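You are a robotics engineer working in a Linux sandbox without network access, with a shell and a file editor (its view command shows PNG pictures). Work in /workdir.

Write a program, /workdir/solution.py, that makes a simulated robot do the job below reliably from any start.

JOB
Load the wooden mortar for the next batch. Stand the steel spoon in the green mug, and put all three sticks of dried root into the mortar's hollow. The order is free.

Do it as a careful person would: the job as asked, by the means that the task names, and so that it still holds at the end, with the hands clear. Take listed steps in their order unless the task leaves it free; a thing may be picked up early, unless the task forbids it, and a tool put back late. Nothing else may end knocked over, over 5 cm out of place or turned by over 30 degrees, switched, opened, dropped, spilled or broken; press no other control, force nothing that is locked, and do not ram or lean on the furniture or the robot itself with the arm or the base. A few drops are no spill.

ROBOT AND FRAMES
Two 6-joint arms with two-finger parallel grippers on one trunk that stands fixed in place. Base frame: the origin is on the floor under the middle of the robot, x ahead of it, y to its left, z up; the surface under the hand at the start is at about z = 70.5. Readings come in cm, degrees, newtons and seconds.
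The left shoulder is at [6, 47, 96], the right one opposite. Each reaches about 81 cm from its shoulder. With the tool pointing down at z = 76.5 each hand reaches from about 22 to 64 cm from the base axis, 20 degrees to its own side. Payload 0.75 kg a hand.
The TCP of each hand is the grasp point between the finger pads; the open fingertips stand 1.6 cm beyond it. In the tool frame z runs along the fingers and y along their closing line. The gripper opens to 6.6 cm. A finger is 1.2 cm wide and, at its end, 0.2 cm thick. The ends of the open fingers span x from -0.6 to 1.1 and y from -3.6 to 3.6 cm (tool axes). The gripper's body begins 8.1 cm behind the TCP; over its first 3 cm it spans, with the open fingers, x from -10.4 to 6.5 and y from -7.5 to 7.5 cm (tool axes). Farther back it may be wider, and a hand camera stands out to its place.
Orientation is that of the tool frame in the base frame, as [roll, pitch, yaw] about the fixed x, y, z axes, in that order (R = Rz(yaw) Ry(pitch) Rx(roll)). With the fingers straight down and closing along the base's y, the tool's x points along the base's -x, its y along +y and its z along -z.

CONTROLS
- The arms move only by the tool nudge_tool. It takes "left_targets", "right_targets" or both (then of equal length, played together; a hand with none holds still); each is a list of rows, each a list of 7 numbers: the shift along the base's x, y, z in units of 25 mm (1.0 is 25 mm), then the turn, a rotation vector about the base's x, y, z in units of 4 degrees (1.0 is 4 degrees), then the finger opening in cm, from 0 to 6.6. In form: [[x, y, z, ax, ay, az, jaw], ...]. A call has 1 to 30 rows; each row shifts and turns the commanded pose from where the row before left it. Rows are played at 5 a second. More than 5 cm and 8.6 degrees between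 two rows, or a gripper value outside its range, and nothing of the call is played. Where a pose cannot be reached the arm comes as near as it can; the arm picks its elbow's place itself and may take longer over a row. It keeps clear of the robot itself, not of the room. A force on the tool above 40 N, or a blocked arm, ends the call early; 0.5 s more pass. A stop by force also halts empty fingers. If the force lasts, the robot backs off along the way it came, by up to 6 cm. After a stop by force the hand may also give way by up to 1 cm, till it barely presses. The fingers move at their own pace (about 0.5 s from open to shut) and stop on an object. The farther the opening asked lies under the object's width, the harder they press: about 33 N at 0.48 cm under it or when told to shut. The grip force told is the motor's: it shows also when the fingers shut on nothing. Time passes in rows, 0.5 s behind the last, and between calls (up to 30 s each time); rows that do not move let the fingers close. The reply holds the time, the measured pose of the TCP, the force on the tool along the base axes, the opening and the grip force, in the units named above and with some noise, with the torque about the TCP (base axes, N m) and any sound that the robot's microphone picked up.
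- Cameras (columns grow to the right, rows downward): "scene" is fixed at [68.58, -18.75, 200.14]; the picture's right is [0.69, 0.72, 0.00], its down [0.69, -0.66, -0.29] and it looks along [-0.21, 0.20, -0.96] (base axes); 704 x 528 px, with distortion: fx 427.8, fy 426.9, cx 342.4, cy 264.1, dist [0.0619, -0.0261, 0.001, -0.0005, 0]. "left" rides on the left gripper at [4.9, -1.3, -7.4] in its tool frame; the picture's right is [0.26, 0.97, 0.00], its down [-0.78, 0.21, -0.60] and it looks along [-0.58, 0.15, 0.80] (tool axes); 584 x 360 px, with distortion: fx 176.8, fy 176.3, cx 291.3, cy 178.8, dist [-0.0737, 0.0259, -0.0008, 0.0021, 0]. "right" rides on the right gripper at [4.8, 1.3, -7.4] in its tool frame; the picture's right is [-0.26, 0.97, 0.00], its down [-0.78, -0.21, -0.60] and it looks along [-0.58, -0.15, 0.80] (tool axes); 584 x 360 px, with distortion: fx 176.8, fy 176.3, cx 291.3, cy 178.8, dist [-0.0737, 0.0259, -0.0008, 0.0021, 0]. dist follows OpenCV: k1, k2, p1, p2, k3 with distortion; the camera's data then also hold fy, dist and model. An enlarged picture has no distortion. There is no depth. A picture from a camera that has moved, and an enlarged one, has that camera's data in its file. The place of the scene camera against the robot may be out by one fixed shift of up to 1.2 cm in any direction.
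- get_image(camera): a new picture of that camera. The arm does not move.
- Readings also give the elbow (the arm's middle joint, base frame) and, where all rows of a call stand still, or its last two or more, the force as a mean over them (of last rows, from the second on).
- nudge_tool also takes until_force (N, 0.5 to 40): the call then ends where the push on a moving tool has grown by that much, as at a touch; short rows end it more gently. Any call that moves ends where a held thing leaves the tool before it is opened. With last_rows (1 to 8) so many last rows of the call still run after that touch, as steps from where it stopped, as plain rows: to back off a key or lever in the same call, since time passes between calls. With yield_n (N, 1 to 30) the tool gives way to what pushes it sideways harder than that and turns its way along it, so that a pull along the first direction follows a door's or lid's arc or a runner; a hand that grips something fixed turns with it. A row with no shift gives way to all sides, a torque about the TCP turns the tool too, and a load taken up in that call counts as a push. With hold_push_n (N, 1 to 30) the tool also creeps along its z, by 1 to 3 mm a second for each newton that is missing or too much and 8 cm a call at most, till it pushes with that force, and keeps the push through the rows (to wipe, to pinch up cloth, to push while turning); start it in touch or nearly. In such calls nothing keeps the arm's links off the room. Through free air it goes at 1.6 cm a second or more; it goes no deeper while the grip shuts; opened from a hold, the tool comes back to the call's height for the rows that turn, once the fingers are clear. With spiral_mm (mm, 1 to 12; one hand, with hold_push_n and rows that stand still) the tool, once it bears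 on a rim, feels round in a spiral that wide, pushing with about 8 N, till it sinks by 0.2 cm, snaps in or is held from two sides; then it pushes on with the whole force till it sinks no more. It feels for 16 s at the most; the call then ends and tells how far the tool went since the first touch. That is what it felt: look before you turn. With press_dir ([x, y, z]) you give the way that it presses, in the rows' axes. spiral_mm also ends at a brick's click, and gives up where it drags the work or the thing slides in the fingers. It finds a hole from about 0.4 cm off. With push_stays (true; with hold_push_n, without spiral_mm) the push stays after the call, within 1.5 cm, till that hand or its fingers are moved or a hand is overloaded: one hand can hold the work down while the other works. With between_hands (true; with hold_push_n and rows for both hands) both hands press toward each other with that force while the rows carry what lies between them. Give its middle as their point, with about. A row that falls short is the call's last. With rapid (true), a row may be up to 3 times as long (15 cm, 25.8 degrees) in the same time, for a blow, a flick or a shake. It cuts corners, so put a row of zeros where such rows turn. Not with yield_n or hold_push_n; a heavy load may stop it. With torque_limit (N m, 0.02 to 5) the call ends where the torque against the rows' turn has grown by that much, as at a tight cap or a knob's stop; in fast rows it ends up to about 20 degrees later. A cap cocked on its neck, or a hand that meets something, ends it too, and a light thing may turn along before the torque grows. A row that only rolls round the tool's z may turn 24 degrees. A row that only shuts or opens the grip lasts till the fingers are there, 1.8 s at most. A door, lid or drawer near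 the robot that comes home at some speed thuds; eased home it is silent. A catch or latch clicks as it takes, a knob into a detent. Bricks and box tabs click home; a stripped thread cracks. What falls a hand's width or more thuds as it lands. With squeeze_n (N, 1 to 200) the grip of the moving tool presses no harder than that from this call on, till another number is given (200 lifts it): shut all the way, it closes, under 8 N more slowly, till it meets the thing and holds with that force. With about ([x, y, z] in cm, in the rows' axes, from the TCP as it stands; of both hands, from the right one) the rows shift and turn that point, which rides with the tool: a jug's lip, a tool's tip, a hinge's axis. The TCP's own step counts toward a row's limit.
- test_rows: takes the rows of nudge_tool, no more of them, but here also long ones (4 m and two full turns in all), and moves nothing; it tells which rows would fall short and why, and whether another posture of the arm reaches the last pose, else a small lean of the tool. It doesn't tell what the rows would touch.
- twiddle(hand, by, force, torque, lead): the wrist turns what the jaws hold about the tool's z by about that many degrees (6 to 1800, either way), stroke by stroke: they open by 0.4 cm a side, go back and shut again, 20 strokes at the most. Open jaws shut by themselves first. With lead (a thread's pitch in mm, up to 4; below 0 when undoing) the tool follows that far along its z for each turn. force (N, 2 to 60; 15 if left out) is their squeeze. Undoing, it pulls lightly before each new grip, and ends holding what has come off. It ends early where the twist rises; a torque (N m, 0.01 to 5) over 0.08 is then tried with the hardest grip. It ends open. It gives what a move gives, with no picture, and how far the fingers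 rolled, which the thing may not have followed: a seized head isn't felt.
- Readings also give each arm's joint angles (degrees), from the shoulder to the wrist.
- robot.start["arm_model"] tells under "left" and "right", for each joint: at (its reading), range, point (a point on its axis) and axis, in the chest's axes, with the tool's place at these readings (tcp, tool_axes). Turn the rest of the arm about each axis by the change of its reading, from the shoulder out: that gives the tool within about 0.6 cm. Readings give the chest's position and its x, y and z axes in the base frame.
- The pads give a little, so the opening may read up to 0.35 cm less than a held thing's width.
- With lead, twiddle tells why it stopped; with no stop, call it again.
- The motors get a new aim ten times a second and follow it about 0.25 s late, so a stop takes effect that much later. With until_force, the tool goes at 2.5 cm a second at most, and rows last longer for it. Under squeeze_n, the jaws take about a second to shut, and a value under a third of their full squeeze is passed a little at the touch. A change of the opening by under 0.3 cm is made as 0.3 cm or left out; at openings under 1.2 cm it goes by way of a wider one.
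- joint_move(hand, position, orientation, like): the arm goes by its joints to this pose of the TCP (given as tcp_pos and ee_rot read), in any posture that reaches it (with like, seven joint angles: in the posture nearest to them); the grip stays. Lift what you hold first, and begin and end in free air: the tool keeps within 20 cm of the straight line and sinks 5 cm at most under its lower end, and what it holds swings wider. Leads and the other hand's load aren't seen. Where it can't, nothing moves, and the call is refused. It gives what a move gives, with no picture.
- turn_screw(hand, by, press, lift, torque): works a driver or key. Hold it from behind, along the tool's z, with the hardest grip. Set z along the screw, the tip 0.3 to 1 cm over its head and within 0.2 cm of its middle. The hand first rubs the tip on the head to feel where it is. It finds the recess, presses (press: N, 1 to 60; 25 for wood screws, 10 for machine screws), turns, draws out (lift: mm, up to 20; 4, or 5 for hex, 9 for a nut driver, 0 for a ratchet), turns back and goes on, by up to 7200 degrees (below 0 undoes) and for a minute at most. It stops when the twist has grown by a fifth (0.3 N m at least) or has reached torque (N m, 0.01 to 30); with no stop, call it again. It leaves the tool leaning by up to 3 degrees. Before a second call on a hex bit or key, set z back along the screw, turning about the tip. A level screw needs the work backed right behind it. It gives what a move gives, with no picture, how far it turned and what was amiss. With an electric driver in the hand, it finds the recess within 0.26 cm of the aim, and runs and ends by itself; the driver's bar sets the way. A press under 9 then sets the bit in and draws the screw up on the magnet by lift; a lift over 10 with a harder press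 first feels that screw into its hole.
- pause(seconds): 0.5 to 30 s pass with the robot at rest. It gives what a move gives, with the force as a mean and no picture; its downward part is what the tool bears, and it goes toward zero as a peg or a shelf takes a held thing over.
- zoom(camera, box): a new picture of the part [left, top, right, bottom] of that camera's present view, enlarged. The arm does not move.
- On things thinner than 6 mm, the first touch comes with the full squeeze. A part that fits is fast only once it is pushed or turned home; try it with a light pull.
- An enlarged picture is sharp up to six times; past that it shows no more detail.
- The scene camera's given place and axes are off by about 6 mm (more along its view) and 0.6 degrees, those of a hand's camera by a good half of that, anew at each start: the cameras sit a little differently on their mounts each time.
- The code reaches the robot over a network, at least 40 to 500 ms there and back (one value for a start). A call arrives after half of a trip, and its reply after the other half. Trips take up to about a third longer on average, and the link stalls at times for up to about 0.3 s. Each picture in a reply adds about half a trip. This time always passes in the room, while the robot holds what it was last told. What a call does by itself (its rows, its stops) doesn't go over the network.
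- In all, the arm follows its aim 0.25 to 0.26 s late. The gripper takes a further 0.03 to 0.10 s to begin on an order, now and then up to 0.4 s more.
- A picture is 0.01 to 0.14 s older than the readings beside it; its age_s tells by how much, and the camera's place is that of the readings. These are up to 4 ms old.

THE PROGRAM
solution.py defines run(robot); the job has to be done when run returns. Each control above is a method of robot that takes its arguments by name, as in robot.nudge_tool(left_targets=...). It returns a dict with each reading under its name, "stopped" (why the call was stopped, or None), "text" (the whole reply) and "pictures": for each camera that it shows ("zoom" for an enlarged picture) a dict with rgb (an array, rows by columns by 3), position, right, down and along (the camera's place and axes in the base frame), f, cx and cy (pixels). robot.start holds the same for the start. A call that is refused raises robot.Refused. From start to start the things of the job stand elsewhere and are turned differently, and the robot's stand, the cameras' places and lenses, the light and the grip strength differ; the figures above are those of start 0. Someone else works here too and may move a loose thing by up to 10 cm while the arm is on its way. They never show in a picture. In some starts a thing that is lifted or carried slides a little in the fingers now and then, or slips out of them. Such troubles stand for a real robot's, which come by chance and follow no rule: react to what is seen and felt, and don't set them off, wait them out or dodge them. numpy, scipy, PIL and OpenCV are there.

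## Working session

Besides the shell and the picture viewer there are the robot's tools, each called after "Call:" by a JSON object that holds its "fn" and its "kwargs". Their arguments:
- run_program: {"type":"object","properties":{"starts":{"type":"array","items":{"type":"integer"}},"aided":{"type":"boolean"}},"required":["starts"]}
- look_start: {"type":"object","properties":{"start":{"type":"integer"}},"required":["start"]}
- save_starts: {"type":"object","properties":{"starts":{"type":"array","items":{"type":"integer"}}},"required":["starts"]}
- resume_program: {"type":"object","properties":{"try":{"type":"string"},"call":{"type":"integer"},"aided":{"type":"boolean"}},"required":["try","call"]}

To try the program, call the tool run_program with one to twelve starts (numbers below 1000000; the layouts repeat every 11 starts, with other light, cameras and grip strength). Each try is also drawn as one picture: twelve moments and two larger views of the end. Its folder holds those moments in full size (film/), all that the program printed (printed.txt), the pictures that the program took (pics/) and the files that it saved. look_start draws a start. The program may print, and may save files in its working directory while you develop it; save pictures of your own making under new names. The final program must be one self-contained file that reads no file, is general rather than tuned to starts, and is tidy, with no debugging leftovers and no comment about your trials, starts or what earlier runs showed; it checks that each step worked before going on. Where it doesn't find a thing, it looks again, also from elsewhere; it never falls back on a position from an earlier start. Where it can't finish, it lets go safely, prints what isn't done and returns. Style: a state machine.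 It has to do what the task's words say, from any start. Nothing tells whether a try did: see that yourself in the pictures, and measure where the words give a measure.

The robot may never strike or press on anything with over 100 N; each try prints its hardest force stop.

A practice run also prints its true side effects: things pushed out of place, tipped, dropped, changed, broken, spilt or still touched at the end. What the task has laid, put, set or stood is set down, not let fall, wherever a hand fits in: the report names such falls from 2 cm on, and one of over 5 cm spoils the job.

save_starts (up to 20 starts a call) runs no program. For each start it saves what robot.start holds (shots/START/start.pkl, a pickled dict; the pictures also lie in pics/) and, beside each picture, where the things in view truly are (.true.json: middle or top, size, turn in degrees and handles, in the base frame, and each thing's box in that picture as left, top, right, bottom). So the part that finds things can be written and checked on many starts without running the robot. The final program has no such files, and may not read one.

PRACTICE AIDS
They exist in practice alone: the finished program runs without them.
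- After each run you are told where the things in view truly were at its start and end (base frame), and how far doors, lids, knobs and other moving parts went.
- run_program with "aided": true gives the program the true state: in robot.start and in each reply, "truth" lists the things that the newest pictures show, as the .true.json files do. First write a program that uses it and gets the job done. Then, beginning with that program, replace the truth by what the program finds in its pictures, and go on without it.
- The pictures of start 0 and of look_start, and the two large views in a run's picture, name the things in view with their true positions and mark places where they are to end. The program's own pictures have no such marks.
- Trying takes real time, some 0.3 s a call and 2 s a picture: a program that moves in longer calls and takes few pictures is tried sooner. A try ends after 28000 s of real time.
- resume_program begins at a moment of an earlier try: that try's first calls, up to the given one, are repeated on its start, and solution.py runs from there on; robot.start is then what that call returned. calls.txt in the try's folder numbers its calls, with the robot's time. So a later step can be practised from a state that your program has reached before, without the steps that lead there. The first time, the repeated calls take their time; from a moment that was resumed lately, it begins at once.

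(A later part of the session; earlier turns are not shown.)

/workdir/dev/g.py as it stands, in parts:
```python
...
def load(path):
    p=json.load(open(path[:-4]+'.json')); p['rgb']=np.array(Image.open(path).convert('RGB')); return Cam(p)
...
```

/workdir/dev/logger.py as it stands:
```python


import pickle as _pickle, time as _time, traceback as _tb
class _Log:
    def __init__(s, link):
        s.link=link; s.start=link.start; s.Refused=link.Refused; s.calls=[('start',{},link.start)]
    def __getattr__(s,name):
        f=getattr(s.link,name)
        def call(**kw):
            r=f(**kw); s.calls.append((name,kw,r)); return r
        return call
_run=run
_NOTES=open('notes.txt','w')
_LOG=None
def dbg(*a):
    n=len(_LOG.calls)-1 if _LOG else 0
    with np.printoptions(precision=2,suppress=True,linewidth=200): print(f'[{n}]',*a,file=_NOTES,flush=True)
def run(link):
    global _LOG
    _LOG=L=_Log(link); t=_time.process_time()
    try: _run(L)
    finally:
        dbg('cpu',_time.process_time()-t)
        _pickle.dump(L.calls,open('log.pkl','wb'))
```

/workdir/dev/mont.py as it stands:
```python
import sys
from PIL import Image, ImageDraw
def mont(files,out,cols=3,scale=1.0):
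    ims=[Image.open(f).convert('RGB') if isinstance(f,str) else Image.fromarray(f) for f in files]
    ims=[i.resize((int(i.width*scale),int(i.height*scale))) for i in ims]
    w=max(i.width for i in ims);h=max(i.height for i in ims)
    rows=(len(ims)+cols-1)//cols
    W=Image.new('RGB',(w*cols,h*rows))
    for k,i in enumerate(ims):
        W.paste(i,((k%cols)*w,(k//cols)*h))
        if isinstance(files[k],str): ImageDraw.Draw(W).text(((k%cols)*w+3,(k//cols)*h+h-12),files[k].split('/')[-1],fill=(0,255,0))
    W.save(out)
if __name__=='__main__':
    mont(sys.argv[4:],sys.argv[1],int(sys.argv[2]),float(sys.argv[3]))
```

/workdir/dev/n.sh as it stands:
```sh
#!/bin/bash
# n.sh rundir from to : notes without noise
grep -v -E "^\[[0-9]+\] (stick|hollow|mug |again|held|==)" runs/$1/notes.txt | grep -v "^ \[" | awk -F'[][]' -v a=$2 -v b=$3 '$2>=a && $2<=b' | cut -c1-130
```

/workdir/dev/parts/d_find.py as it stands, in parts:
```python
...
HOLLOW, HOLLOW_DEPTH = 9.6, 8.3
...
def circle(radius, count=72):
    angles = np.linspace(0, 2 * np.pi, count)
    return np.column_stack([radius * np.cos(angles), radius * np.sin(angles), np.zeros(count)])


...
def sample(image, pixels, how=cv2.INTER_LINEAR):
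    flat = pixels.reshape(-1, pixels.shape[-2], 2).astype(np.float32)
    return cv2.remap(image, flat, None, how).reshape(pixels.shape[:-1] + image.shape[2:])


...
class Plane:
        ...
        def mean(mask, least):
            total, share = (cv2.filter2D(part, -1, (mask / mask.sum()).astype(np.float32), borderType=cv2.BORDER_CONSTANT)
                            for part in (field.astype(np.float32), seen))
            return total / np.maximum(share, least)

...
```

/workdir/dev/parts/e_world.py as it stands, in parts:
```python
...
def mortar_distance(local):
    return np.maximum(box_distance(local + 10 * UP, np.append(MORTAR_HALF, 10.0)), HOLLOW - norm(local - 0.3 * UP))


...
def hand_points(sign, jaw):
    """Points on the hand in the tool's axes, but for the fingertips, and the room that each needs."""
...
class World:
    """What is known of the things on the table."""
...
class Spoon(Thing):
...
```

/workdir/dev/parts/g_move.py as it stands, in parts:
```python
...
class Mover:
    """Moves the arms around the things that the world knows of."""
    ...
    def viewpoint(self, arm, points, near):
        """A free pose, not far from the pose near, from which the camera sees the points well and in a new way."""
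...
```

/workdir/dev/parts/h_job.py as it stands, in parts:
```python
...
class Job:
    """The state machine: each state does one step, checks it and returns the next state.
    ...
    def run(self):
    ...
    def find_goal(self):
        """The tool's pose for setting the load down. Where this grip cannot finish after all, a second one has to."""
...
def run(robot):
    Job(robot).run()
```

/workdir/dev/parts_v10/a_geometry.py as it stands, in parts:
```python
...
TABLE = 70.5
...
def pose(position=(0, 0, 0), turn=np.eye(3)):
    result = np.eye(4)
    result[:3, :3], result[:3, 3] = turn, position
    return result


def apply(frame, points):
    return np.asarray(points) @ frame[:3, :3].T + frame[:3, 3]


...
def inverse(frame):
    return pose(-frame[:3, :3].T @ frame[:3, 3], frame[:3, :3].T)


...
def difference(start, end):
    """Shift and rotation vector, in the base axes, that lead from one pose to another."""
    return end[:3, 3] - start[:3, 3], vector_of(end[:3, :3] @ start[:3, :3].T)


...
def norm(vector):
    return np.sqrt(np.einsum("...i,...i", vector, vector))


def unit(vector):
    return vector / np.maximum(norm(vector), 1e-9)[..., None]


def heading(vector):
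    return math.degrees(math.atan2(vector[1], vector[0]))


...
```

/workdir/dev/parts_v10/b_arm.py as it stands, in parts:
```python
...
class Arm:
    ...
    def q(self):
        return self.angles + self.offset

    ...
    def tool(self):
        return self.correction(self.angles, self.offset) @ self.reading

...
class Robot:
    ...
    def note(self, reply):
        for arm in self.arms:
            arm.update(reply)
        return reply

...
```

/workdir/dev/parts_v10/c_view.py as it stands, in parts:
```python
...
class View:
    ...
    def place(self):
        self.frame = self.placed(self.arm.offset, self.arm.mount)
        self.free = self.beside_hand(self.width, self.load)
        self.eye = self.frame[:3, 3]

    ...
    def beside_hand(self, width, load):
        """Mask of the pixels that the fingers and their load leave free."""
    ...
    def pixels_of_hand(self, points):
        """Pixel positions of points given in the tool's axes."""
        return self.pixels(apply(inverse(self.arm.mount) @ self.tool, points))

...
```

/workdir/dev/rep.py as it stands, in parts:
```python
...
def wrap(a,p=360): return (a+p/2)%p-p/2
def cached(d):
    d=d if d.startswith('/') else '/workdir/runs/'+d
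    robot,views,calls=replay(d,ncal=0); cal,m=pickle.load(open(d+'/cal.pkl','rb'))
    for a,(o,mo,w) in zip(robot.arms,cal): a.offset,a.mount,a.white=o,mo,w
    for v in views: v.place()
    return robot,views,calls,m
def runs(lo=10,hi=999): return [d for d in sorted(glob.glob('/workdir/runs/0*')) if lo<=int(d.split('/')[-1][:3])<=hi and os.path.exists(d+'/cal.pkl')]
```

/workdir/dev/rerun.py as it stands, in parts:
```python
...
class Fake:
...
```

View /workdir/runs/020_start79/film.png

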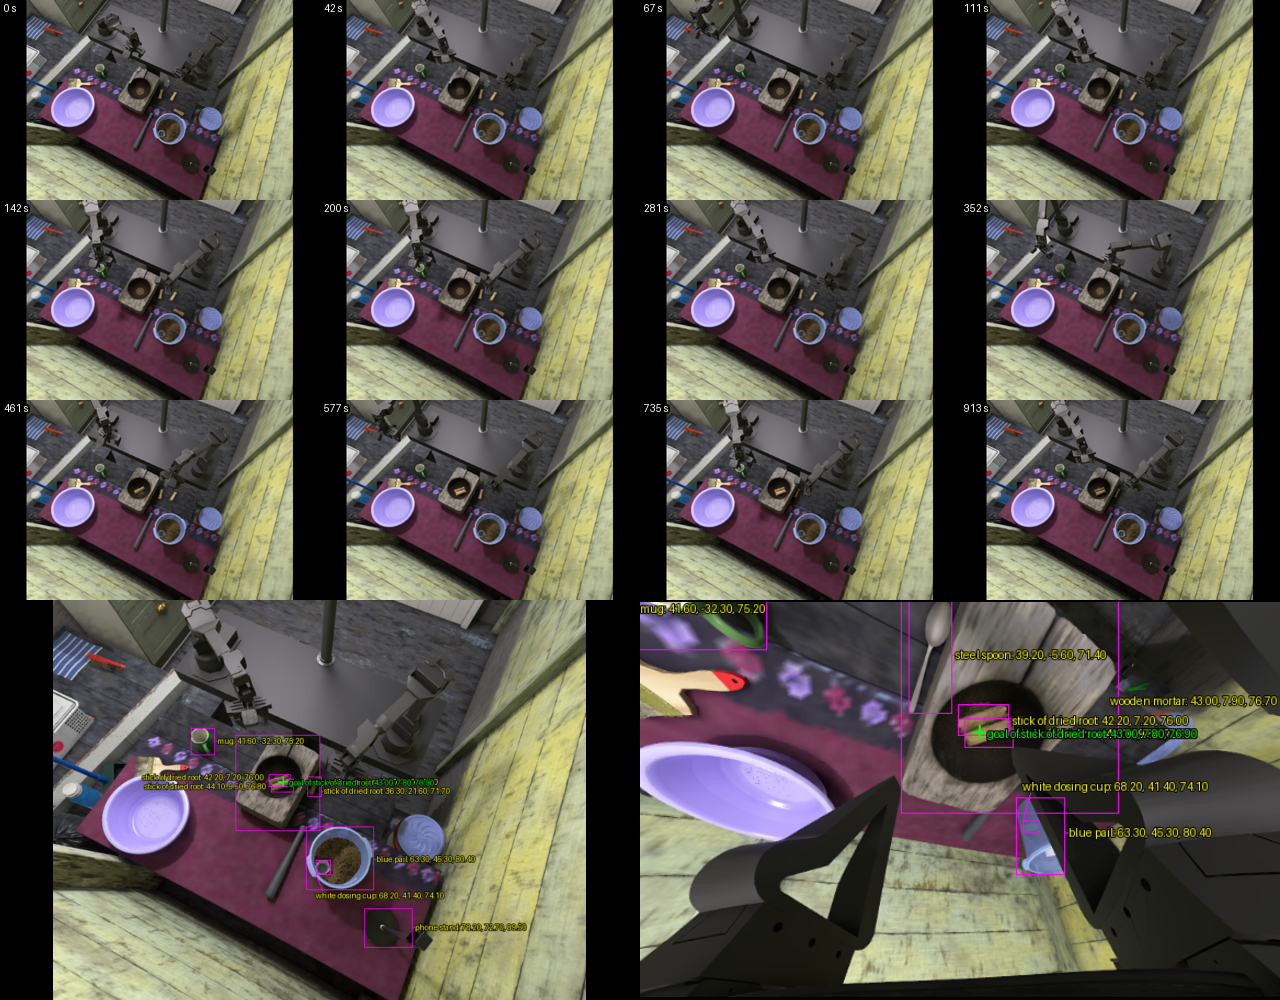

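```bash
cd /workdir && dev/n.sh 020_start79 200 520 | grep -v -E "leaning|spoon [0-9]|viewpoint|laid" | grep -E "plan|TROUBLE|seen|width|goal" | head -70; cat dev/rep.py | head -60; cat dev/pics.py
```

```text
[210] plan stick of root [44.4  46.8  71.65] left False 2.2155092450143496 [ 0.24 -0.17 -0.96]
[213] seen [0.2 0.2 0. ] [0. 0. 0.]
[215] seen [-0.  0.  0.] [0. 0. 0.]
[219] width 3.15 [-6.4  1.5  7.7] [-0.07  0.07  0.08]
[220] goal 0.5984940153158836 [43.87  5.55 77.46] [ 0.09 -0.28 -0.95]
[222] goal 0.5978627707904187 [44.19  5.64 77.46] [ 0.09 -0.28 -0.95]
[231] plan spoon [39.37 -5.92 71.58] right False 4.251393217086017 [-0.   -0.41 -0.91]
[234] seen [ 0.   -0.08 -0.2 ] [-0.59 -1.88  0.16]
[236] seen [ 0.05 -0.    0.02] [-1.09  0.19 -0.51]
[237] TROUBLE stopped in row 2 (right hand): the force on the tool passed its limit at 48 N (the readings are from after the stop)
[263] plan stick of root [33.   36.6  71.65] left False 0.8054578698561561 [ 0.  0. -1.]
[266] seen [-0. -0.  0.] [0. 0. 0.]
[268] seen [-0. -0.  0.] [0. 0. 0.]
[271] width 2.92 [-9.   2.6  8.6] [-0.2   0.04 -0.05]
[272] goal 0.6370212025276164 [45.27  7.75 78.16] [ 0.   -0.01 -1.  ]
[274] goal 0.6369992054236383 [45.11  7.89 78.16] [ 0.   -0.01 -1.  ]
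[283] plan spoon [39.37 -5.94 71.63] right False 4.220686459017844 [ 0.31 -0.39 -0.87]
[286] seen [-0.01  0.03 -0.22] [ 0.08 -1.63 -0.6 ]
[287] TROUBLE stopped in row 4 (right hand): the force on the tool passed its limit at 40 N (the readings are from after the stop)
[313] plan stick of root [36.2  25.2  71.65] left False 2.1040290657432497 [-0.24 -0.33 -0.91]
[316] seen [-0.  0.  0.] [0. 0. 0.]
[318] seen [ 0.2 -0.   0. ] [0. 0. 0.]
[322] width 2.63 [-7.8  3.9  7.3] [-0.3  -0.04  0.04]
[323] goal 0.9068436315064995 [43.41  3.99 79.51] [-0.23 -0.34 -0.91]
[324] TROUBLE stopped in row 5 (left hand): the held thing left the tool; the commanded pose is now the measured one
[350] plan stick of root [36.6  22.4  71.65] left False 3.3647506269202 [ 0.   -0.5  -0.87]
[353] seen [-0.  -0.2  0. ] [0. 0. 0.]
[354] TROUBLE stopped in row 8 (left hand): the force on the tool passed its limit at 60 N (the readings are from after the stop);
[380] plan stick of root [36.6  22.2  71.65] left False 3.592792385679748 [ 0.   -0.5  -0.87]
[383] seen [-0.  0.  0.] [0. 0. 0.]
[385] seen [ 0.2 -0.   0. ] [0. 0. 0.]
[389] width 2.26 [-8.7  2.1  8.9] [-0.2  -0.12 -0.34]
[390] TROUBLE stopped in row 4 (left hand): the held thing left the tool; the commanded pose is now the measured one
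[416] plan stick of root [36.8  21.8  71.65] left False 4.664718706225854 [ 0.   -0.5  -0.87]
[419] seen [-0.  -0.4  0. ] [0. 0. 0.]
[419] plan stick of root [36.8  21.4  71.65] left False 5.630192380901592 [ 0.   -0.5  -0.87]
[421] seen [-0.   0.2  0. ] [0. 0. 0.]
[422] TROUBLE stopped in row 10 (left hand): the force on the tool passed its limit at 42 N (the readings are from after the stop)
[448] plan stick of root [36.8  21.8  71.65] left False 4.677240439148513 [ 0.   -0.5  -0.87]
[451] seen [-0.2  0.   0. ] [0. 0. 0.]
[452] TROUBLE stopped in row 7 (left hand): the force on the tool passed its limit at 40 N (the readings are from after the stop);
[478] plan stick of root [36.8  21.8  71.65] left False 4.659415585555028 [ 0.   -0.5  -0.87]
[481] seen [-0.  0.  0.] [0. 0. 0.]
[482] TROUBLE stopped in row 6 (left hand): the force on the tool passed its limit at 40 N (the readings are from after the stop);
import sys,pickle,glob,os,json,time; sys.path.insert(0,'/workdir/dev')
def dbg(*a):
    with np.printoptions(precision=2,suppress=True,linewidth=200): print(*a)
for _p in sorted(glob.glob('/workdir/dev/parts/*.py')): exec(compile(open(_p).read(),_p,'exec'))
from mont import mont
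from g import truth
np.set_printoptions(precision=2,suppress=True,linewidth=220)
class _L: pass
def replay(d,ncal=14):
    calls=pickle.load(open(d+'/log.pkl','rb')); l=_L(); l.start=calls[0][2]; robot=Robot(l); views=[]; T=None
    for n,(name,kw,r) in enumerate(calls[1:],1):
        if 'left_tcp_pos' in r: robot.note(r)
        if name in('get_image','zoom') and kw['camera']!='scene':
            arm=getattr(robot,kw['camera']); v=View(r['pictures']['zoom' if name=='zoom' else arm.name],arm); arm.view=v; v.n=n; v.zoomed=name=='zoom'; v.truth=r.get('truth'); v.width=arm.width; views.append(v)
            if len(views)==ncal: robot.share=calibrate(robot.arms,views)
    return robot,views,calls
def startof(d): return int(d.rstrip('/').split('start')[-1])
def rect(v,frame,xr,yr,res,gamma=0.7,grid=None):
    u,w=np.meshgrid(np.arange(xr[0],xr[1],res),np.arange(yr[1],yr[0],-res))
    m=v.project(apply(frame,np.stack([u,w,0*u],-1))).astype(np.float32)
    im=cv2.remap(v.rgb,m[...,0],m[...,1],cv2.INTER_LINEAR); ok=cv2.remap(v.free,m[...,0],m[...,1],cv2.INTER_NEAREST)
    im=(255*(im/255.)**gamma).astype(np.uint8); im[ok==0]//=3
    if grid:
        for a in np.arange(np.ceil(xr[0]/grid)*grid,xr[1],grid):
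            for b in np.arange(np.ceil(yr[0]/grid)*grid,yr[1],grid): cv2.circle(im,(int(round((a-xr[0])/res)),int(round((yr[1]-b)/res))),1,(255,0,0) if a and b else (0,255,255),-1)
    return im
def tpose(t,z=None):
    c=list(t['centre']); c[2]=c[2] if z is None else z; return pose(c,rot(2,t['yaw']))

def fast(s):
    robot,views,calls=replay(f'/workdir/runs/006_start{s}',ncal=0)
    for a,(o,m) in zip(robot.arms,pickle.load(open('/workdir/dev/cal.pkl','rb'))[s]): a.offset,a.mount=o,m
    for v in views: v.place()
    return robot,views
def yawof(F): return heading(F[:3,0])
def wrap(a,p=360): return (a+p/2)%p-p/2
def cached(d):
    d=d if d.startswith('/') else '/workdir/runs/'+d
    robot,views,calls=replay(d,ncal=0); cal,m=pickle.load(open(d+'/cal.pkl','rb'))
    for a,(o,mo,w) in zip(robot.arms,cal): a.offset,a.mount,a.white=o,mo,w
    for v in views: v.place()
    return robot,views,calls,m
def runs(lo=10,hi=999): return [d for d in sorted(glob.glob('/workdir/runs/0*')) if lo<=int(d.split('/')[-1][:3])<=hi and os.path.exists(d+'/cal.pkl')]
import sys,pickle,numpy as np,cv2
# pics.py [scale cols] run:call,call ...
args=sys.argv[1:]; scale=float(args[0]); cols=int(args[1]); ims=[]
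for a in args[2:]:
    d,ns=a.split(':'); c=pickle.load(open(f'/workdir/runs/{d}/log.pkl','rb'))
    for n in map(int,ns.split(',')):
        while c[n][0]!='get_image': n-=1
        im=c[n][2]['pictures'][c[n][1]['camera']]['rgb']; im=(255*(im/255.)**0.75).astype(np.uint8)
        im=cv2.resize(im,None,fx=scale,fy=scale,interpolation=cv2.INTER_AREA).copy(); cv2.putText(im,f"{d.split('start')[1]}:{n}{c[n][1]['camera'][0]}",(4,im.shape[0]-6),0,0.6,(255,255,0),2); ims.append(im)
ims+=[ims[0]*0]*(-len(ims)%cols)
cv2.imwrite('/workdir/v/a.png',np.vstack([np.hstack(ims[i:i+cols]) for i in range(0,len(ims),cols)])[...,::-1])
```

```bash
cd /workdir && cat dev/allcal.py | head -20; OMP_NUM_THREADS=1 python3 dev/allcal.py 2>&1 | tail -12
cat > dev/t30.py <<'E'
exec(open('/workdir/dev/rep.py').read())
robot,views,calls,m=cached('020_start79')
w=World(); w.mortar=m; print(m[:3,3],heading(m[:,0])); w.spoon=Spoon(pose((39,-6,71.4)),TABLE)
for n in (61,62,91,92,122,124,154,184,236,237,287,354,385,386,387,388,389,390,422,452,482):
    name,kw,r=calls[n]
    if 'left_tcp_pos' not in r: continue
    robot.note(r); arm=robot.right if n<300 else robot.left
    T=arm.tool; pts,need=hand_points(arm.sign,round(arm.width,1)); d=mortar_distance(apply(inverse(m),apply(T,pts))); i=d.argmin()
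    print(n,name,bool(r['stopped']),T[:3,3],T[:3,2],T[:3,1],arm.width,'dist',round(d[i],2),pts[i],arm.force)
E
python3 dev/t30.py
```

```text
exec(open('/workdir/dev/rep.py').read())
dbg=lambda *a:None
import multiprocessing as mp
def one(d):
    if os.path.exists(d+'/cal.pkl'): return
    robot,views,calls=replay(d)
    m=find_mortar(views[:14],WORK_AREA)
    for a in robot.arms: balance_colours(a,views[:14],m)
    pickle.dump(([(a.offset,a.mount,a.white) for a in robot.arms],m),open(d+'/cal.pkl','wb'))
if __name__=='__main__':
    cv2.setNumThreads(1)
    ds=[d for d in sorted(glob.glob('/workdir/runs/0*')) if int(d.split('/')[-1][:3])>=10 and os.path.exists(d+'/log.pkl')]
    with mp.Pool(2) as p: p.map(one,ds,1)
    print(len(ds))
74
[43.39  7.88 83.  ] -0.2349436316490624
62 nudge_tool True [42.39 -7.76 77.86] [-0.16  0.62 -0.76] [0.04 0.78 0.63] 6.59 dist 0.59 [-0.63  3.91  0.6 ] [12.8  8.6 -8.2]
92 nudge_tool True [44.04 -7.7  79.9 ] [-0.29  0.61 -0.74] [0.03 0.77 0.63] 6.59 dist 0.49 [-0.63  3.91  0.6 ] [-11.7  -6.1  -1. ]
122 nudge_tool False [43.61 -4.62 80.62] [-0.23  0.67 -0.7 ] [0.02 0.72 0.69] 6.62 dist -0.25 [1.19 3.4  0.6 ] [-11.4  -3.7  25.8]
124 nudge_tool True [43.11 -5.03 80.99] [-0.24  0.67 -0.7 ] [0.06 0.73 0.68] 6.59 dist -0.26 [-0.63  3.4   0.6 ] [-3.   1.3 -0.2]
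154 nudge_tool True [44.69 -7.94 76.77] [-0.16  0.61 -0.77] [0.04 0.79 0.61] 6.59 dist 0.73 [-0.63  3.91  0.6 ] [10.5  6.7 -5.6]
184 nudge_tool True [45.22 -6.05 82.11] [ 0.04  0.67 -0.74] [-0.02  0.74  0.67] 6.59 dist 0.88 [1.19 3.4  0.6 ] [-0.8  1.3  0.4]
237 nudge_tool True [43.13 -4.47 80.67] [ 0.05  0.69 -0.72] [0.02 0.72 0.69] 6.1 dist -0.16 [-0.63  3.15  0.6 ] [ 0.1  1.9 -1.4]
287 nudge_tool True [43.07 -7.88 78.74] [-0.3   0.61 -0.74] [0.01 0.77 0.63] 6.59 dist 0.66 [-0.63  3.91  0.6 ] [ 7.8  5.4 -2.9]
354 nudge_tool True [37.77 23.02 82.68] [ 0.08 -0.53 -0.84] [ 0.05  0.85 -0.53] 6.59 dist 0.93 [ 1.19 -3.4   0.6 ] [-1.2  7.7 17.2]
386 nudge_tool False [38.58 23.01 75.93] [ 0.03 -0.5  -0.87] [-0.06  0.86 -0.5 ] 5.96 dist 0.0 [ 1.19 -3.61  0.6 ] [-9.2  3.6  6.6]
387 nudge_tool False [38.62 23.02 73.94] [ 0.03 -0.5  -0.87] [-0.06  0.86 -0.5 ] 5.96 dist 0.02 [ 1.19 -3.61  0.6 ] [-8.8  4.1  7.7]
388 nudge_tool False [38.79 23.21 73.25] [ 0.04 -0.51 -0.86] [-0.06  0.86 -0.51] 3.37 dist 1.31 [ 1.8 -7.5 -7.8] [-7.   2.6  8.1]
389 nudge_tool False [38.85 23.19 73.27] [ 0.04 -0.51 -0.86] [-0.06  0.86 -0.51] 2.26 dist 1.32 [ 1.8 -7.5 -7.8] [-8.7  2.1  8.9]
390 nudge_tool True [38.84 23.29 75.17] [ 0.04 -0.5  -0.87] [-0.07  0.86 -0.5 ] 0.0 dist 2.87 [ 1.19 -0.61  0.6 ] [-1.9  0.1  1.8]
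422 nudge_tool True [40.93 21.95 82.56] [ 0.09 -0.55 -0.83] [-0.02  0.83 -0.55] 6.59 dist 0.86 [ 1.19 -3.4   0.6 ] [-5.   1.6 17.1]
452 nudge_tool True [34.79 23.33 77.56] [ 0.03 -0.49 -0.87] [-0.04  0.87 -0.49] 6.59 dist 0.05 [ 1.19 -3.91  0.6 ] [-2.1 -0.4 -3. ]
482 nudge_tool True [35.37 23.41 77.25] [ 0.04 -0.48 -0.87] [-0.06  0.87 -0.49] 6.59 dist 0.11 [ 1.19 -3.91  0.6 ] [-0.4 -0.7 -4.9]
```

```bash
cd /workdir && grep -n TROUBLE runs/020_start78/notes.txt runs/020_start77/notes.txt | cut -c1-120; n=$(grep TROUBLE runs/020_start78/notes.txt | head -1 | sed 's/^\[\([0-9]*\)\].*/\1/'); dev/n.sh 020_start78 $((n-14)) $((n+1)); sed -n "$((n-12)),$((n+2))p" runs/020_start78/calls.txt | cut -c1-110; cat dev/slips.py
```

```text
runs/020_start78/notes.txt:145:[92] TROUBLE stopped in row 6 (left hand): the held thing left the tool; the commanded po
runs/020_start77/notes.txt:69:[54] TROUBLE stopped in row 1 (left hand): the held thing left the tool; the commanded pos
[78] straight right [-0.24  0.    0.07] [ 0.08 -0.06  0.05] F [-2.7 -2.5 -8.3] 6.55
[78] viewpoint 0.8345307921046259 [43.14 -9.9  85.23] [-0.01 -0.02 -1.  ]
[79] travel right [ 0.06 -0.26 -0.57] [-0.54  0.44 -0.  ] 6.55
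[80] still laid 0.7989531649952996
[80] plan stick of root [47.   27.6  71.65] left False 2.3759377466604015 [ 0.47 -0.   -0.88]
[81] travel right [-0.33 -0.43 -0.76] [-1.04  0.95  0.08] 6.55
[81] viewpoint 0.4014485522329353 [47.32 25.16 84.08] [ 0.  0. -1.]
[82] travel left [ 0.48 -0.22  1.  ] [-1.37 -3.06 -0.02] 6.59
[83] seen [0.4 0.2 0. ] [ 0.  0. -4.]
[84] travel left [ 0.02 -0.03 -0.06] [ 0.02  0.18 -0.25] 6.59
[85] seen [ 0. -0.  0.] [0. 0. 0.]
[86] straight left [ 0.02 -0.04 -0.07] [-0.21  0.22 -0.33] F [-9.   6.   5.6] 6.0
[87] straight left [0.08 0.05 0.06] [ 0.19 -0.08  0.15] F [-10.5   5.4   6.3] 6.0
[88] width 3.02 [-11.6   8.6   6.7] [-0.11  0.17  0.15]
[89] straight left [ 0.12 -0.13  0.38] [-0.44 -0.55  0.3 ] F [11.3 -6.7 -9.6] 3.02
[89] goal 2.047470276997035 [40.55 -8.29 78.36] [ 0.37 -0.28 -0.88]
[89] viewpoint 2.642076703707735 [39.62 -5.61 90.63] [ 0.37 -0.28 -0.88]
[90] travel left [-0.56  0.18  0.31] [-1.72  1.39 -0.39] 2.93
[91] site moved [0.77 0.13 0.  ]
[91] goal 2.068700281180008 [41.58 -7.87 78.36] [ 0.31 -0.35 -0.88]
[92] TROUBLE stopped in row 6 (left hand): the held thing left the tool; the commanded pose is now the measured one
80 143.7 s get_image
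81 150.7 s nudge_tool
82 156.6 s nudge_tool
83 156.7 s get_image
84 160.1 s nudge_tool
85 160.2 s get_image
86 161.8 s nudge_tool
87 163.2 s nudge_tool
88 164.6 s nudge_tool
89 166.0 s nudge_tool
90 171.4 s nudge_tool
91 171.5 s get_image
92 173.4 s nudge_tool
93 174.5 s pause
94 175.9 s nudge_tool
import pickle,glob,numpy as np
np.set_printoptions(precision=1,suppress=True,linewidth=200)
for d in sorted(glob.glob('runs/0[01][0-9]_*')):
    if int(d[5:8])<8: continue
    try: c=pickle.load(open(d+'/log.pkl','rb'))
    except Exception as e: continue
    for n,(name,kw,r) in enumerate(c):
        if r.get('stopped') and 'left the tool' in str(r['stopped']):
            a='left' if 'left hand' in r['stopped'] else 'right'
            rows=kw[a+'_targets']
            if rows[0][6]>0: continue
            # find the shut call
            k=n
            while not (c[k][0]=='nudge_tool' and c[k][1].get(a+'_targets') and c[k][1][a+'_targets'][0][6]>0): k-=1
            ks=[i for i in range(k+1,n+1) if c[i][0]=='nudge_tool']
            if len(ks)<2: continue
            print(d,n,a,'t since shut %.1f'%(r['t']-c[ks[0]][2]['t']),'calls',len(ks)-1,'w',[c[i][2][a+'_grip_width'] for i in ks],'from',np.array(c[ks[0]][2][a+'_tcp_pos']),'at',np.array(r[a+'_tcp_pos']),'grip',c[ks[0]][2][a+'_finger_force'])
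```

```bash
cd /workdir && sed -i "s#runs/0\[01\]\[0-9\]_\*#runs/0[0-9][0-9]_*#" dev/slips.py && python3 dev/slips.py | cut -c1-200
```

```text
runs/009_start38 52 left t since shut 5.1 calls 2 w [3.0, 3.0, 0.0] from [46.4 26.2 72.4] at [46.5 26.1 85.7] grip 33.6
runs/009_start38 111 right t since shut 2.7 calls 2 w [2.97, 3.07, 0.0] from [ 27.  -20.1  84.8] at [ 27.  -20.   88.8] grip 33.2
runs/010_start34 54 left t since shut 5.5 calls 2 w [2.95, 2.95, 0.0] from [40.2 37.  72.8] at [36.4 29.  81.9] grip 26.6
runs/010_start34 132 left t since shut 7.1 calls 2 w [2.84, 2.83, 0.0] from [39.6 23.9 73. ] at [36.8 14.  84.3] grip 27.2
runs/011_start41 132 left t since shut 2.1 calls 1 w [2.69, 0.0] from [38.1 20.6 72.1] at [38.  20.8 75.7] grip 21.0
runs/011_start44 71 left t since shut 1.9 calls 1 w [3.02, 0.0] from [41.6 17.3 72.4] at [41.4 17.4 76. ] grip 26.6
runs/012_start48 115 right t since shut 1.9 calls 1 w [2.93, 0.0] from [30.2  1.9 85. ] at [30.3  2.  87.3] grip 22.8
runs/012_start50 71 right t since shut 2.3 calls 1 w [2.9, 0.0] from [34.4 -0.  84.8] at [34.6  0.2 88.5] grip 27.8
runs/013_start60 119 right t since shut 44.4 calls 15 w [0.7, 0.7, 0.14, 0.14, 0.14, 0.14, 0.14, 0.14, 0.14, 0.14, 0.14, 0.17, 0.14, 0.14, 0.14, 0.0] from [ 57.7 -48.1  72.3] at [ 50.4 -34.   90.7] gr
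runs/014_start67 53 left t since shut 2.1 calls 1 w [2.96, 0.0] from [40.2 37.  72.7] at [39.9 37.  76.5] grip 32.7
runs/017_start67 38 right t since shut 23.7 calls 2 w [0.78, 0.78, 0.0] from [ 44.4 -19.5  84.4] at [ 47.5 -30.7  88.6] grip 33.2
runs/018_start41 33 right t since shut 5.2 calls 2 w [0.77, 0.77, 0.0] from [48.2 -3.5 84.7] at [ 49.8 -19.5  89.4] grip 21.5
runs/018_start41 118 left t since shut 2.3 calls 1 w [3.02, 0.0] from [46.  25.3 72.1] at [45.9 25.5 75.4] grip 20.8
runs/019_start46 125 right t since shut 4.2 calls 2 w [0.78, 0.78, 0.0] from [31.8  7.  84.9] at [36.2 -8.6 90.3] grip 30.0
runs/019_start50 70 right t since shut 4.5 calls 2 w [0.73, 0.73, 0.0] from [ 52.8 -18.1  84.7] at [ 52.3 -34.8  87.5] grip 28.2
runs/020_start77 54 left t since shut 2.9 calls 2 w [2.92, 3.07, 0.0] from [39.3 45.  72.3] at [39.1 45.2 76.6] grip 33.2
runs/020_start78 92 left t since shut 8.8 calls 3 w [3.02, 3.02, 2.93, 0.0] from [46.9 28.  71.9] at [41.8 -6.1 83. ] grip 21.3
runs/020_start79 32 right t since shut 3.9 calls 2 w [0.74, 0.74, 0.0] from [35.9 -1.3 85. ] at [36.7 -5.7 88.1] grip 33.0
runs/020_start79 324 left t since shut 3.7 calls 2 w [2.63, 2.55, 0.0] from [36.8 26.1 73. ] at [36.8 26.1 84.2] grip 33.2
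runs/020_start79 390 left t since shut 1.7 calls 1 w [2.26, 0.0] from [38.4 23.3 73.5] at [38.4 23.4 75.3] grip 33.5
```

```bash
cd /workdir && cat > dev/t31.py <<'E'
exec(open('/workdir/dev/rep.py').read())
dbg=lambda *a:None
out=[]
for d in runs(20,20)+runs(11,12):
    calls=pickle.load(open(d+'/log.pkl','rb')); m=pickle.load(open(d+'/cal.pkl','rb'))[1]; last=None; row=[]
    for n,(name,kw,r) in enumerate(calls):
        if 'left_tcp_pos' in r and name!='get_image': last=r
        if name=='get_image':
            a=kw['camera']; w=last[a+'_grip_width']
            if 1.5<w<3.5 and last[a+'_finger_force']>10:
                p=np.array(last[a+'_tcp_pos']); nx=calls[n+1][2]
                rows=len(calls[n+1][1].get(a+'_targets',[]))
                row.append('r%.0f z%.0f dt%.1f/%d'%(norm((p-m[:3,3])[:2]),p[2],nx['t']-last['t'],rows)); out.append(norm((p-m[:3,3])[:2]))
    print(d[-12:],' | '.join(row))
out=np.array(out); print((out<9).mean(),(out<12).mean())
E
python3 dev/t31.py
```

```text
/020_start75 r17 z90 dt3.2/5 | r11 z88 dt3.5/7 | r16 z91 dt3.2/11 | r4 z90 dt2.1/6 | r16 z93 dt2.9/10
/020_start76 r4 z90 dt2.1/6 | r16 z93 dt2.9/10 | r4 z91 dt2.1/6
/020_start77 r17 z90 dt5.3/16 | r3 z92 dt2.3/7 | r14 z90 dt2.7/9 | r4 z89 dt1.8/5
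/020_start78 r15 z89 dt4.1/10 | r3 z91 dt2.3/7 | r4 z90 dt2.0/6 | r14 z94 dt3.6/10 | r14 z93 dt2.7/9
/020_start79 r16 z90 dt3.3/11 | r14 z93 dt3.0/9
/020_start80 r7 z90 dt2.7/7 | r5 z89 dt2.4/5 | r2 z93 dt2.6/6
/020_start81 r14 z88 dt3.4/12 | r4 z89 dt1.9/5 | r14 z92 dt3.3/12
/020_start82 r20 z93 dt8.2/30 | r5 z91 dt2.4/7 | r20 z93 dt6.3/17 | r2 z92 dt2.3/6 | r17 z90 dt7.5/30 | r14 z92 dt2.7/9
/020_start83 r18 z90 dt5.9/17 | r15 z94 dt3.5/11 | r17 z90 dt6.7/17 | r5 z91 dt2.5/6 | r18 z91 dt5.1/18 | r15 z94 dt3.0/9
/020_start84 r17 z90 dt6.0/20 | r1 z92 dt2.4/7 | r4 z90 dt2.2/6 | r4 z90 dt2.0/5
/020_start85 r15 z92 dt4.2/9 | r15 z94 dt3.5/11 | r15 z93 dt5.9/16 | r15 z91 dt3.2/9 | r17 z90 dt3.4/9 | r2 z92 dt2.8/7
/011_start34 r18 z90 dt8.5/30 | r3 z92 dt2.9/7 | r4 z90 dt2.7/6 | r18 z90 dt6.2/23
/011_start40 r18 z90 dt5.7/20 | r3 z92 dt2.3/7 | r4 z90 dt2.1/6 | r14 z88 dt5.5/20 | r2 z92 dt2.2/6
/011_start41 r18 z90 dt5.8/16 | r2 z92 dt3.0/7 | r18 z90 dt6.8/16 | r2 z92 dt2.8/6 | r17 z96 dt3.8/8 | r14 z91 dt3.7/10
/011_start42 r17 z90 dt3.3/8 | r0 z92 dt2.4/7 | r4 z90 dt2.1/6 | r1 z92 dt2.1/6
/011_start43 r4 z90 dt2.4/6 | r1 z92 dt2.3/6 | r18 z90 dt3.2/10
/011_start44 r5 z89 dt1.8/5 | r14 z90 dt2.7/9 | r4 z89 dt1.8/4
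/012_start45 r18 z90 dt7.9/30 | r3 z92 dt2.4/7 | r5 z90 dt2.1/6 | r4 z90 dt2.5/8
/012_start46 r2 z91 dt3.1/11 | r15 z91 dt2.7/9 | r4 z91 dt2.1/6
/012_start47 r4 z91 dt3.1/7 | r13 z92 dt3.0/10 | r5 z90 dt2.2/6 | r2 z92 dt2.1/6
/012_start48 r14 z91 dt3.2/11 | r14 z90 dt4.3/16 | r17 z90 dt5.5/19 | r4 z90 dt2.3/6
/012_start49 r17 z90 dt8.2/30 | r4 z91 dt2.5/7 | r17 z91 dt6.5/20 | r4 z92 dt2.4/6 | r17 z90 dt7.6/30 | r4 z91 dt2.5/7
/012_start50 r18 z90 dt5.9/17 | r15 z94 dt3.4/11 | r15 z91 dt3.7/6 | r14 z94 dt3.3/10 | r17 z91 dt5.4/18 | r14 z92 dt2.8/8
/012_start51 r14 z93 dt6.6/20 | r3 z92 dt3.1/7 | r4 z90 dt3.0/6 | r4 z90 dt2.7/5
/012_start52 r15 z93 dt5.4/16 | r1 z92 dt2.5/7 | r15 z92 dt4.7/9 | r2 z92 dt2.3/6 | r20 z92 dt7.6/30 | r15 z91 dt3.1/10
/012_start53 r17 z90 dt3.6/8 | r1 z92 dt2.5/7 | r6 z89 dt2.3/6 | r14 z90 dt2.9/9
/012_start54 r4 z90 dt2.3/6 | r1 z92 dt2.3/6 | r2 z92 dt2.3/6
/012_start55 r17 z89 dt4.9/16 | r1 z92 dt2.2/7 | r4 z89 dt1.8/5 | r15 z92 dt4.2/17
/012_start56 r16 z89 dt4.2/11 | r3 z92 dt2.4/7 | r5 z90 dt2.2/6 | r5 z89 dt2.1/5
0.47580645161290325 0.4838709677419355
```

```bash
cd /workdir && cat > dev/expo.py <<'E'
import sys
exec(open('/workdir/dev/rep.py').read())
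dbg=lambda *a:None
tot=[];car=[]
for d in runs(int(sys.argv[1]),int(sys.argv[2])):
    calls=pickle.load(open(d+'/log.pkl','rb')); m=pickle.load(open(d+'/cal.pkl','rb'))[1]; last=calls[0][2]; segs=[]
    for n,(name,kw,r) in enumerate(calls[1:],1):
        if name=='get_image': continue
        for a in('left','right'):
            held=lambda q:1.5<q[a+'_grip_width']<3.5 and q[a+'_finger_force']>10
            if held(r) and not held(last): segs.append([0,0,a[0]])
            if held(last) and held(r):
                p=np.array(last[a+'_tcp_pos']); rows=np.array(kw.get(a+'_targets',[[0]*7]))[:,:3]*2.5; P=p+np.cumsum(rows,0)
                over=lambda P:(norm((P-m[:3,3])[...,:2])<10)&(P[...,2]>82)
                dt=r['t']-last['t']; idle=dt-0.2*len(rows)-0.5
                segs[-1][0]+=idle*over(p)+0.2*over(P).sum()+0.5*over(P[-1]); segs[-1][1]+=dt
        last=r
    print(d[-12:],' | '.join('%s %.1f/%.0f'%(s[2],s[0],s[1]) for s in segs)); tot.append(sum(s[0] for s in segs)); car.append(sum(s[1] for s in segs))
print(np.mean(tot),np.mean(car))
E
python3 dev/expo.py 20 20
```

```text
/020_start75 l 0.0/16 | r 3.0/12 | l 3.5/11 | l 3.1/10
/020_start76 l 2.5/12 | l 2.1/11 | l 4.5/13
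/020_start77 l 0.0/0 | l 0.0/19 | r 2.9/10 | l 2.3/10 | l 4.0/11
/020_start78 l 0.0/13 | r 3.1/9 | l 1.3/7 | l 0.0/24 | r 2.9/10
/020_start79 l 1.4/15 | l 2.2/11 | l 0.0/2 | l 0.0/0
/020_start80 l 2.9/13 | l 4.2/11 | l 5.9/12
/020_start81 l 1.8/14 | l 5.5/14 | l 2.7/14
/020_start82 l 0.0/24 | r 3.2/11 | l 0.0/19 | r 4.1/9 | l 0.0/24 | r 4.3/12
/020_start83 l 0.0/16 | r 3.0/13 | l 0.0/22 | r 4.4/11 | l 0.0/17 | r 2.8/11
/020_start84 l 0.0/16 | r 4.2/10 | l 3.8/14 | l 4.0/11
/020_start85 l 0.0/15 | r 3.0/12 | l 0.0/22 | r 3.9/13 | l 0.0/12 | r 3.4/10
9.627272727272729 57.19090909090908
```

```bash
cd /workdir && cat dev/rerun.py; cat dev/bsab.sh; cat dev/sabotage.py 2>/dev/null | head -60
```

```text
# Re-run the program on a log: answers come from the log as long as the calls agree in kind.
exec(open('/workdir/dev/rep.py').read())
class Diverged(Exception): pass
class Fake:
    class Refused(Exception): pass
    def __init__(s,d): s.C=pickle.load(open(d+'/log.pkl','rb')); s.start=s.C[0][2]; s.n=0
    def __getattr__(s,name):
        def call(**kw):
            s.n+=1
            if s.n>=len(s.C) or s.C[s.n][0]!=name or s.C[s.n][1].get('camera')!=kw.get('camera'): raise Diverged(s.n)
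            return s.C[s.n][2]
        return call
    def truth(s,word):
        for n in range(s.n,0,-1):
            t=[t for t in s.C[n][2].get('truth') or [] if word in t['name']]
            if t: return t
#!/bin/bash
# bsab.sh spoonP stickP most seed
cd /workdir; (cat dev/parts/*.py dev/logger.py; sed "s/SPOON_P/$1/;s/STICK_P/$2/;s/MOST_P/$3/;s/SEED_P/$4/" dev/sabotage.py) > solution.py; python3 -m py_compile solution.py && wc -l solution.py


# dev only: open the fingers at a random row of a carry, to practise the recovery
SAB=dict(spoon=SPOON_P, stick=STICK_P, most=MOST_P)
class _Sab:
    def __init__(s,link):
        s.link=link; s.start=link.start; s.Refused=link.Refused; s.last=link.start; s.n=0; s.calls={'left':0,'right':0}
        s.rng=np.random.default_rng(int(abs(sum(link.start['left_tcp_pos'])*1000+link.start['right_tcp_pos'][2]*100))+SEED_P)
    def __getattr__(s,name):
        f=getattr(s.link,name)
        if name!='nudge_tool': return f
        def call(**kw):
            for a in('left','right'):
                rows=kw.get(a+'_targets'); w=s.last[a+'_grip_width']
                if not rows: continue
                if rows[0][6]==0 and 0.08<w<3.4 and s.last[a+'_finger_force']>8:
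                    s.calls[a]+=1
                    if s.calls[a]>1 and s.n<SAB['most']:
                        hit=np.flatnonzero(s.rng.random(len(rows))<SAB['spoon' if w<1.5 else 'stick'])
                        if len(hit):
                            k=hit[0]; s.n+=1
                            rows=[list(r) for r in rows[:k+3]]
                            for r in rows[k:]: r[6]=min(6.6,w+2.5)
                            r=f(**{a+'_targets':rows}); dbg('SABOTAGE',a,w,np.array(r[a+'_tcp_pos']))
                            r=dict(f(**{a+'_targets':[[0.0]*7]*2})); r['stopped']='dropped on purpose'; s.last=r
                            return r
                else: s.calls[a]=0
            s.last=f(**kw); return s.last
        return call
_run2=run
def run(link): _run2(_Sab(link))
```

```bash
cd /workdir && cp -r dev/parts dev/parts_v11 && cat > dev/t32.py <<'E'
# viewpoints of stick carries under other weights
exec(open('/workdir/dev/rerun.py').read())
dbg=lambda *a:None
import multiprocessing as mp
cv2.setNumThreads(1)
def one(d):
    link=Fake(d); job=Job(link); cal,m=pickle.load(open(d+'/cal.pkl','rb')); out=[]
    global calibrate
    def calibrate(arms,views):
        for a,(o,mo,w) in zip(arms,cal): a.offset,a.mount=o,mo
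        for v in views: v.place()
        return 1.0
    orig=Job.carry
    def carry(self):
        if isinstance(self.thing,Stick): out.append(pickle.dumps((self.arm.name,self.world,self.plan.relay,self.find_goal(),[a for a in self.robot.arms])))
        return orig(self)
    carry.__name__='carry'; job.carry=carry.__get__(job)
    try: job.run()
    except Diverged as e: print(d,'diverged',e)
    return out
if __name__=='__main__':
    with mp.Pool(2) as p: r=p.map(one,runs(20,20),1)
    pickle.dump(r,open('/workdir/dev/carries.pkl','wb')); print([len(x) for x in r])
E
time OMP_NUM_THREADS=1 python3 dev/t32.py 2>&1 | tail -20
```

```text
grasp: stopped in row 2 (right hand): the force on the tool passed its limit at 48 N (the readings are from after the stop); the commanded pose is now the measured one
grasp: stopped in row 4 (right hand): the force on the tool passed its limit at 40 N (the readings are from after the stop); the commanded pose is now the measured one
carry: stopped in row 5 (left hand): the held thing left the tool; the commanded pose is now the measured one
grasp: stopped in row 8 (left hand): the force on the tool passed its limit at 60 N (the readings are from after the stop); the commanded pose is now the measured one
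grasp: stopped in row 4 (left hand): the held thing left the tool; the commanded pose is now the measured one
grasp: stopped in row 10 (left hand): the force on the tool passed its limit at 42 N (the readings are from after the stop); the commanded pose is now the measured one
grasp: stopped in row 7 (left hand): the force on the tool passed its limit at 40 N (the readings are from after the stop); the commanded pose is now the measured one
grasp: stopped in row 6 (left hand): the force on the tool passed its limit at 40 N (the readings are from after the stop); the commanded pose is now the measured one
Not done: the spoon does not stand in the mug; only 2 of the sticks are in the hollow
Done.
lower: stopped in row 6 (left hand): the held thing left the tool; the commanded pose is now the measured one
Done.
Done.
Done.
Done.
Done.
Done.
grasp: the stick of root is no longer where it was
Done.
[5, 3, 5, 5, 3, 3, 3, 6, 6, 4, 6]
real	6m51.228s
user	12m35.372s
sys	0m7.960s
```

```bash
cd /workdir && cat > dev/t33.py <<'E'
exec(open('/workdir/dev/rep.py').read())
R=pickle.load(open('/workdir/dev/carries.pkl','rb'))
last=[0]
def dbg(*a):
    if a[0]=='viewpoint': last[0]=a[1]
class Rb:
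    def other(s,a): return s.arms[0] if a is s.arms[1] else s.arms[1]
def mk(wt):
    def peril(self, points):
        away = points - self.mortar[:3, 3]
        return (0.15 * np.maximum(0, away[:, 2] - 6) + 0.25 * np.maximum(0, -away[:, 0] - 4) + wt * np.clip(HOLLOW + 4 - norm(away[:, :2]), 0, 4))
    return peril
for run_ in R:
    for b in run_:
        name,w,relay,goal,arms=pickle.loads(b)
        if relay: continue
        rb=Rb(); rb.arms=arms; arm=[a for a in arms if a.name==name][0]; mv=Mover(rb,w); c=w.mortar[:3,3]; s=name[0]
        for wt,side in ((0.3,0),(1.0,0),(1.0,14)):
            World.peril=mk(wt); near=goal.copy(); near[2,3]=90
            if side: near[:2,3]=c[:2]+side*unit((arm.tool[:3,3]-c)[:2])
            v=mv.viewpoint(arm,c+circle(HOLLOW,25)[1:],near); p=v[:3,3]-c
            free=arm.view.beside_hand(arm.width,arm.load); vis=sample(free,arm.view.pixels_of_hand(apply(inverse(v),c+circle(HOLLOW,25)[1:]))[None],cv2.INTER_NEAREST).mean()
            s+=' | c%.1f r%2.0f z%2.0f az%4.0f turn%3.0f vis%.2f'%(last[0],norm(p[:2]),p[2],wrap(heading(p)-heading(arm.tool[:3,3]-c)),norm(difference(v,goal)[1]),vis)
        print(s)
E
OMP_NUM_THREADS=1 python3 dev/t33.py
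```

```text
r | c3.9 r 2 z 9 az -29 turn  0 vis0.42 | c4.0 r15 z 8 az 149 turn 33 vis0.42 | c4.9 r15 z 8 az 119 turn 63 vis0.42
l | c3.1 r 4 z 8 az  -7 turn  0 vis0.62 | c3.2 r20 z10 az -45 turn  0 vis1.00 | c2.9 r20 z10 az -45 turn  0 vis1.00
l | c4.5 r17 z10 az -34 turn  5 vis0.54 | c4.5 r17 z10 az -34 turn  5 vis0.54 | c3.7 r14 z 9 az   2 turn 65 vis0.42
l | c3.5 r 3 z 8 az  36 turn  0 vis0.54 | c3.6 r15 z10 az -12 turn 16 vis0.58 | c2.9 r15 z10 az -12 turn 16 vis0.58
l | c3.9 r15 z10 az   2 turn 41 vis0.58 | c3.9 r15 z10 az   2 turn 41 vis0.58 | c3.0 r15 z10 az   2 turn 41 vis0.58
l | c3.8 r 4 z 9 az 106 turn  0 vis0.50 | c4.1 r17 z 7 az   4 turn111 vis0.71 | c2.9 r17 z 7 az   4 turn111 vis0.71
l | c3.6 r 5 z 7 az  18 turn  0 vis0.54 | c3.9 r15 z10 az  17 turn125 vis0.62 | c3.4 r17 z 7 az  11 turn125 vis0.71
r | c3.5 r 3 z 8 az -30 turn 15 vis0.50 | c3.8 r15 z 8 az-134 turn  1 vis0.42 | c3.2 r14 z11 az -10 turn 29 vis0.58
l | c4.3 r14 z 8 az -37 turn  0 vis0.54 | c4.3 r14 z 8 az -37 turn  0 vis0.54 | c3.5 r14 z 9 az  -3 turn 59 vis0.46
l | c3.6 r 5 z 7 az  31 turn  0 vis0.50 | c4.0 r15 z10 az  -2 turn 52 vis0.58 | c3.3 r15 z10 az  -2 turn 52 vis0.58
r | c3.7 r 2 z 9 az -62 turn  0 vis0.42 | c4.0 r15 z 8 az 117 turn 32 vis0.42 | c4.5 r15 z 8 az  87 turn 62 vis0.42
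l | c2.6 r 5 z 8 az  41 turn  0 vis0.67 | c3.1 r20 z10 az   4 turn  0 vis1.00 | c2.2 r20 z10 az   4 turn  0 vis1.00
l | c3.2 r14 z11 az   3 turn 45 vis0.67 | c3.2 r14 z11 az   3 turn 45 vis0.67 | c3.1 r14 z11 az   3 turn 45 vis0.67
r | c4.0 r14 z 9 az-146 turn 10 vis0.42 | c4.0 r14 z 9 az-146 turn 10 vis0.42 | c4.6 r17 z 9 az  22 turn  7 vis0.50
l | c4.1 r 2 z10 az 135 turn 15 vis0.50 | c4.1 r15 z 8 az -34 turn 25 vis0.42 | c3.2 r15 z 8 az  -4 turn 51 vis0.42
l | c3.8 r14 z11 az -34 turn  1 vis0.54 | c3.9 r14 z11 az -34 turn  1 vis0.54 | c3.4 r14 z11 az  -4 turn 31 vis0.54
l | c3.6 r 3 z 8 az -75 turn  0 vis0.58 | c4.0 r16 z 7 az  -5 turn  0 vis0.54 | c2.8 r16 z 7 az  -5 turn  0 vis0.54
l | c3.7 r 6 z 8 az  10 turn  0 vis0.42 | c3.8 r14 z11 az  13 turn 44 vis0.58 | c3.2 r16 z 8 az   7 turn 42 vis0.58
l | c3.8 r 5 z 6 az  43 turn  6 vis0.54 | c4.3 r13 z11 az  -4 turn 39 vis0.50 | c3.5 r16 z 8 az  -1 turn116 vis0.58
l | c4.2 r 1 z10 az  70 turn  0 vis0.50 | c4.3 r14 z 9 az  11 turn 44 vis0.46 | c3.1 r15 z 8 az   3 turn 48 vis0.42
l | c4.9 r15 z 6 az -33 turn 32 vis0.38 | c4.9 r15 z 6 az -33 turn 32 vis0.38 | c4.1 r15 z 6 az  -3 turn 61 vis0.38
l | c3.8 r 5 z 7 az  56 turn  0 vis0.46 | c4.3 r15 z10 az  31 turn120 vis0.54 | c3.8 r16 z 8 az  14 turn120 vis0.54
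l | c4.3 r14 z 9 az -11 turn 51 vis0.42 | c4.3 r14 z 9 az -11 turn 51 vis0.42 | c3.6 r14 z 9 az -11 turn 51 vis0.42
r | c3.8 r 5 z 8 az -43 turn 15 vis0.46 | c3.9 r14 z 9 az 172 turn 15 vis0.46 | c3.8 r16 z 8 az -48 turn 31 vis0.54
r | c3.6 r 2 z 9 az -18 turn  2 vis0.46 | c3.9 r14 z11 az -54 turn 28 vis0.50 | c3.8 r16 z 8 az -48 turn 32 vis0.54
r | c3.7 r14 z 9 az 171 turn 15 vis0.46 | c3.7 r14 z 9 az 171 turn 15 vis0.46 | c3.9 r16 z 8 az -49 turn 32 vis0.54
r | c3.7 r 4 z 8 az  -0 turn  4 vis0.50 | c3.7 r15 z10 az 170 turn 15 vis0.62 | c4.2 r14 z11 az   0 turn  0 vis0.58
r | c3.5 r 4 z 8 az  -1 turn  4 vis0.50 | c3.8 r15 z10 az 169 turn 16 vis0.62 | c4.2 r14 z11 az   0 turn  0 vis0.58
r | c3.5 r15 z10 az 170 turn 17 vis0.62 | c3.5 r15 z10 az 170 turn 17 vis0.62 | c4.4 r17 z 9 az -27 turn 37 vis0.62
r | c3.6 r 2 z12 az -24 turn  0 vis0.67 | c4.0 r15 z 8 az 126 turn 33 vis0.42 | c4.4 r15 z10 az  92 turn 37 vis0.54
l | c3.3 r 5 z 8 az -18 turn  0 vis0.58 | c4.0 r13 z 5 az  -9 turn 77 vis0.54 | c3.3 r13 z 5 az  -9 turn 77 vis0.54
l | c4.3 r 4 z 8 az  79 turn  0 vis0.46 | c4.4 r14 z 9 az  -1 turn 65 vis0.42 | c3.5 r14 z 9 az  -1 turn 65 vis0.42
r | c3.8 r16 z10 az 162 turn 16 vis0.54 | c3.8 r16 z10 az 162 turn 16 vis0.54 | c4.1 r14 z11 az -27 turn 36 vis0.58
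r | c3.7 r15 z 8 az-178 turn  4 vis0.42 | c3.7 r15 z 8 az-178 turn  4 vis0.42 | c4.1 r14 z11 az -41 turn 37 vis0.58
r | c3.8 r 4 z 8 az  -7 turn  0 vis0.46 | c4.1 r15 z10 az 154 turn 15 vis0.54 | c4.2 r14 z11 az -34 turn 37 vis0.58
```

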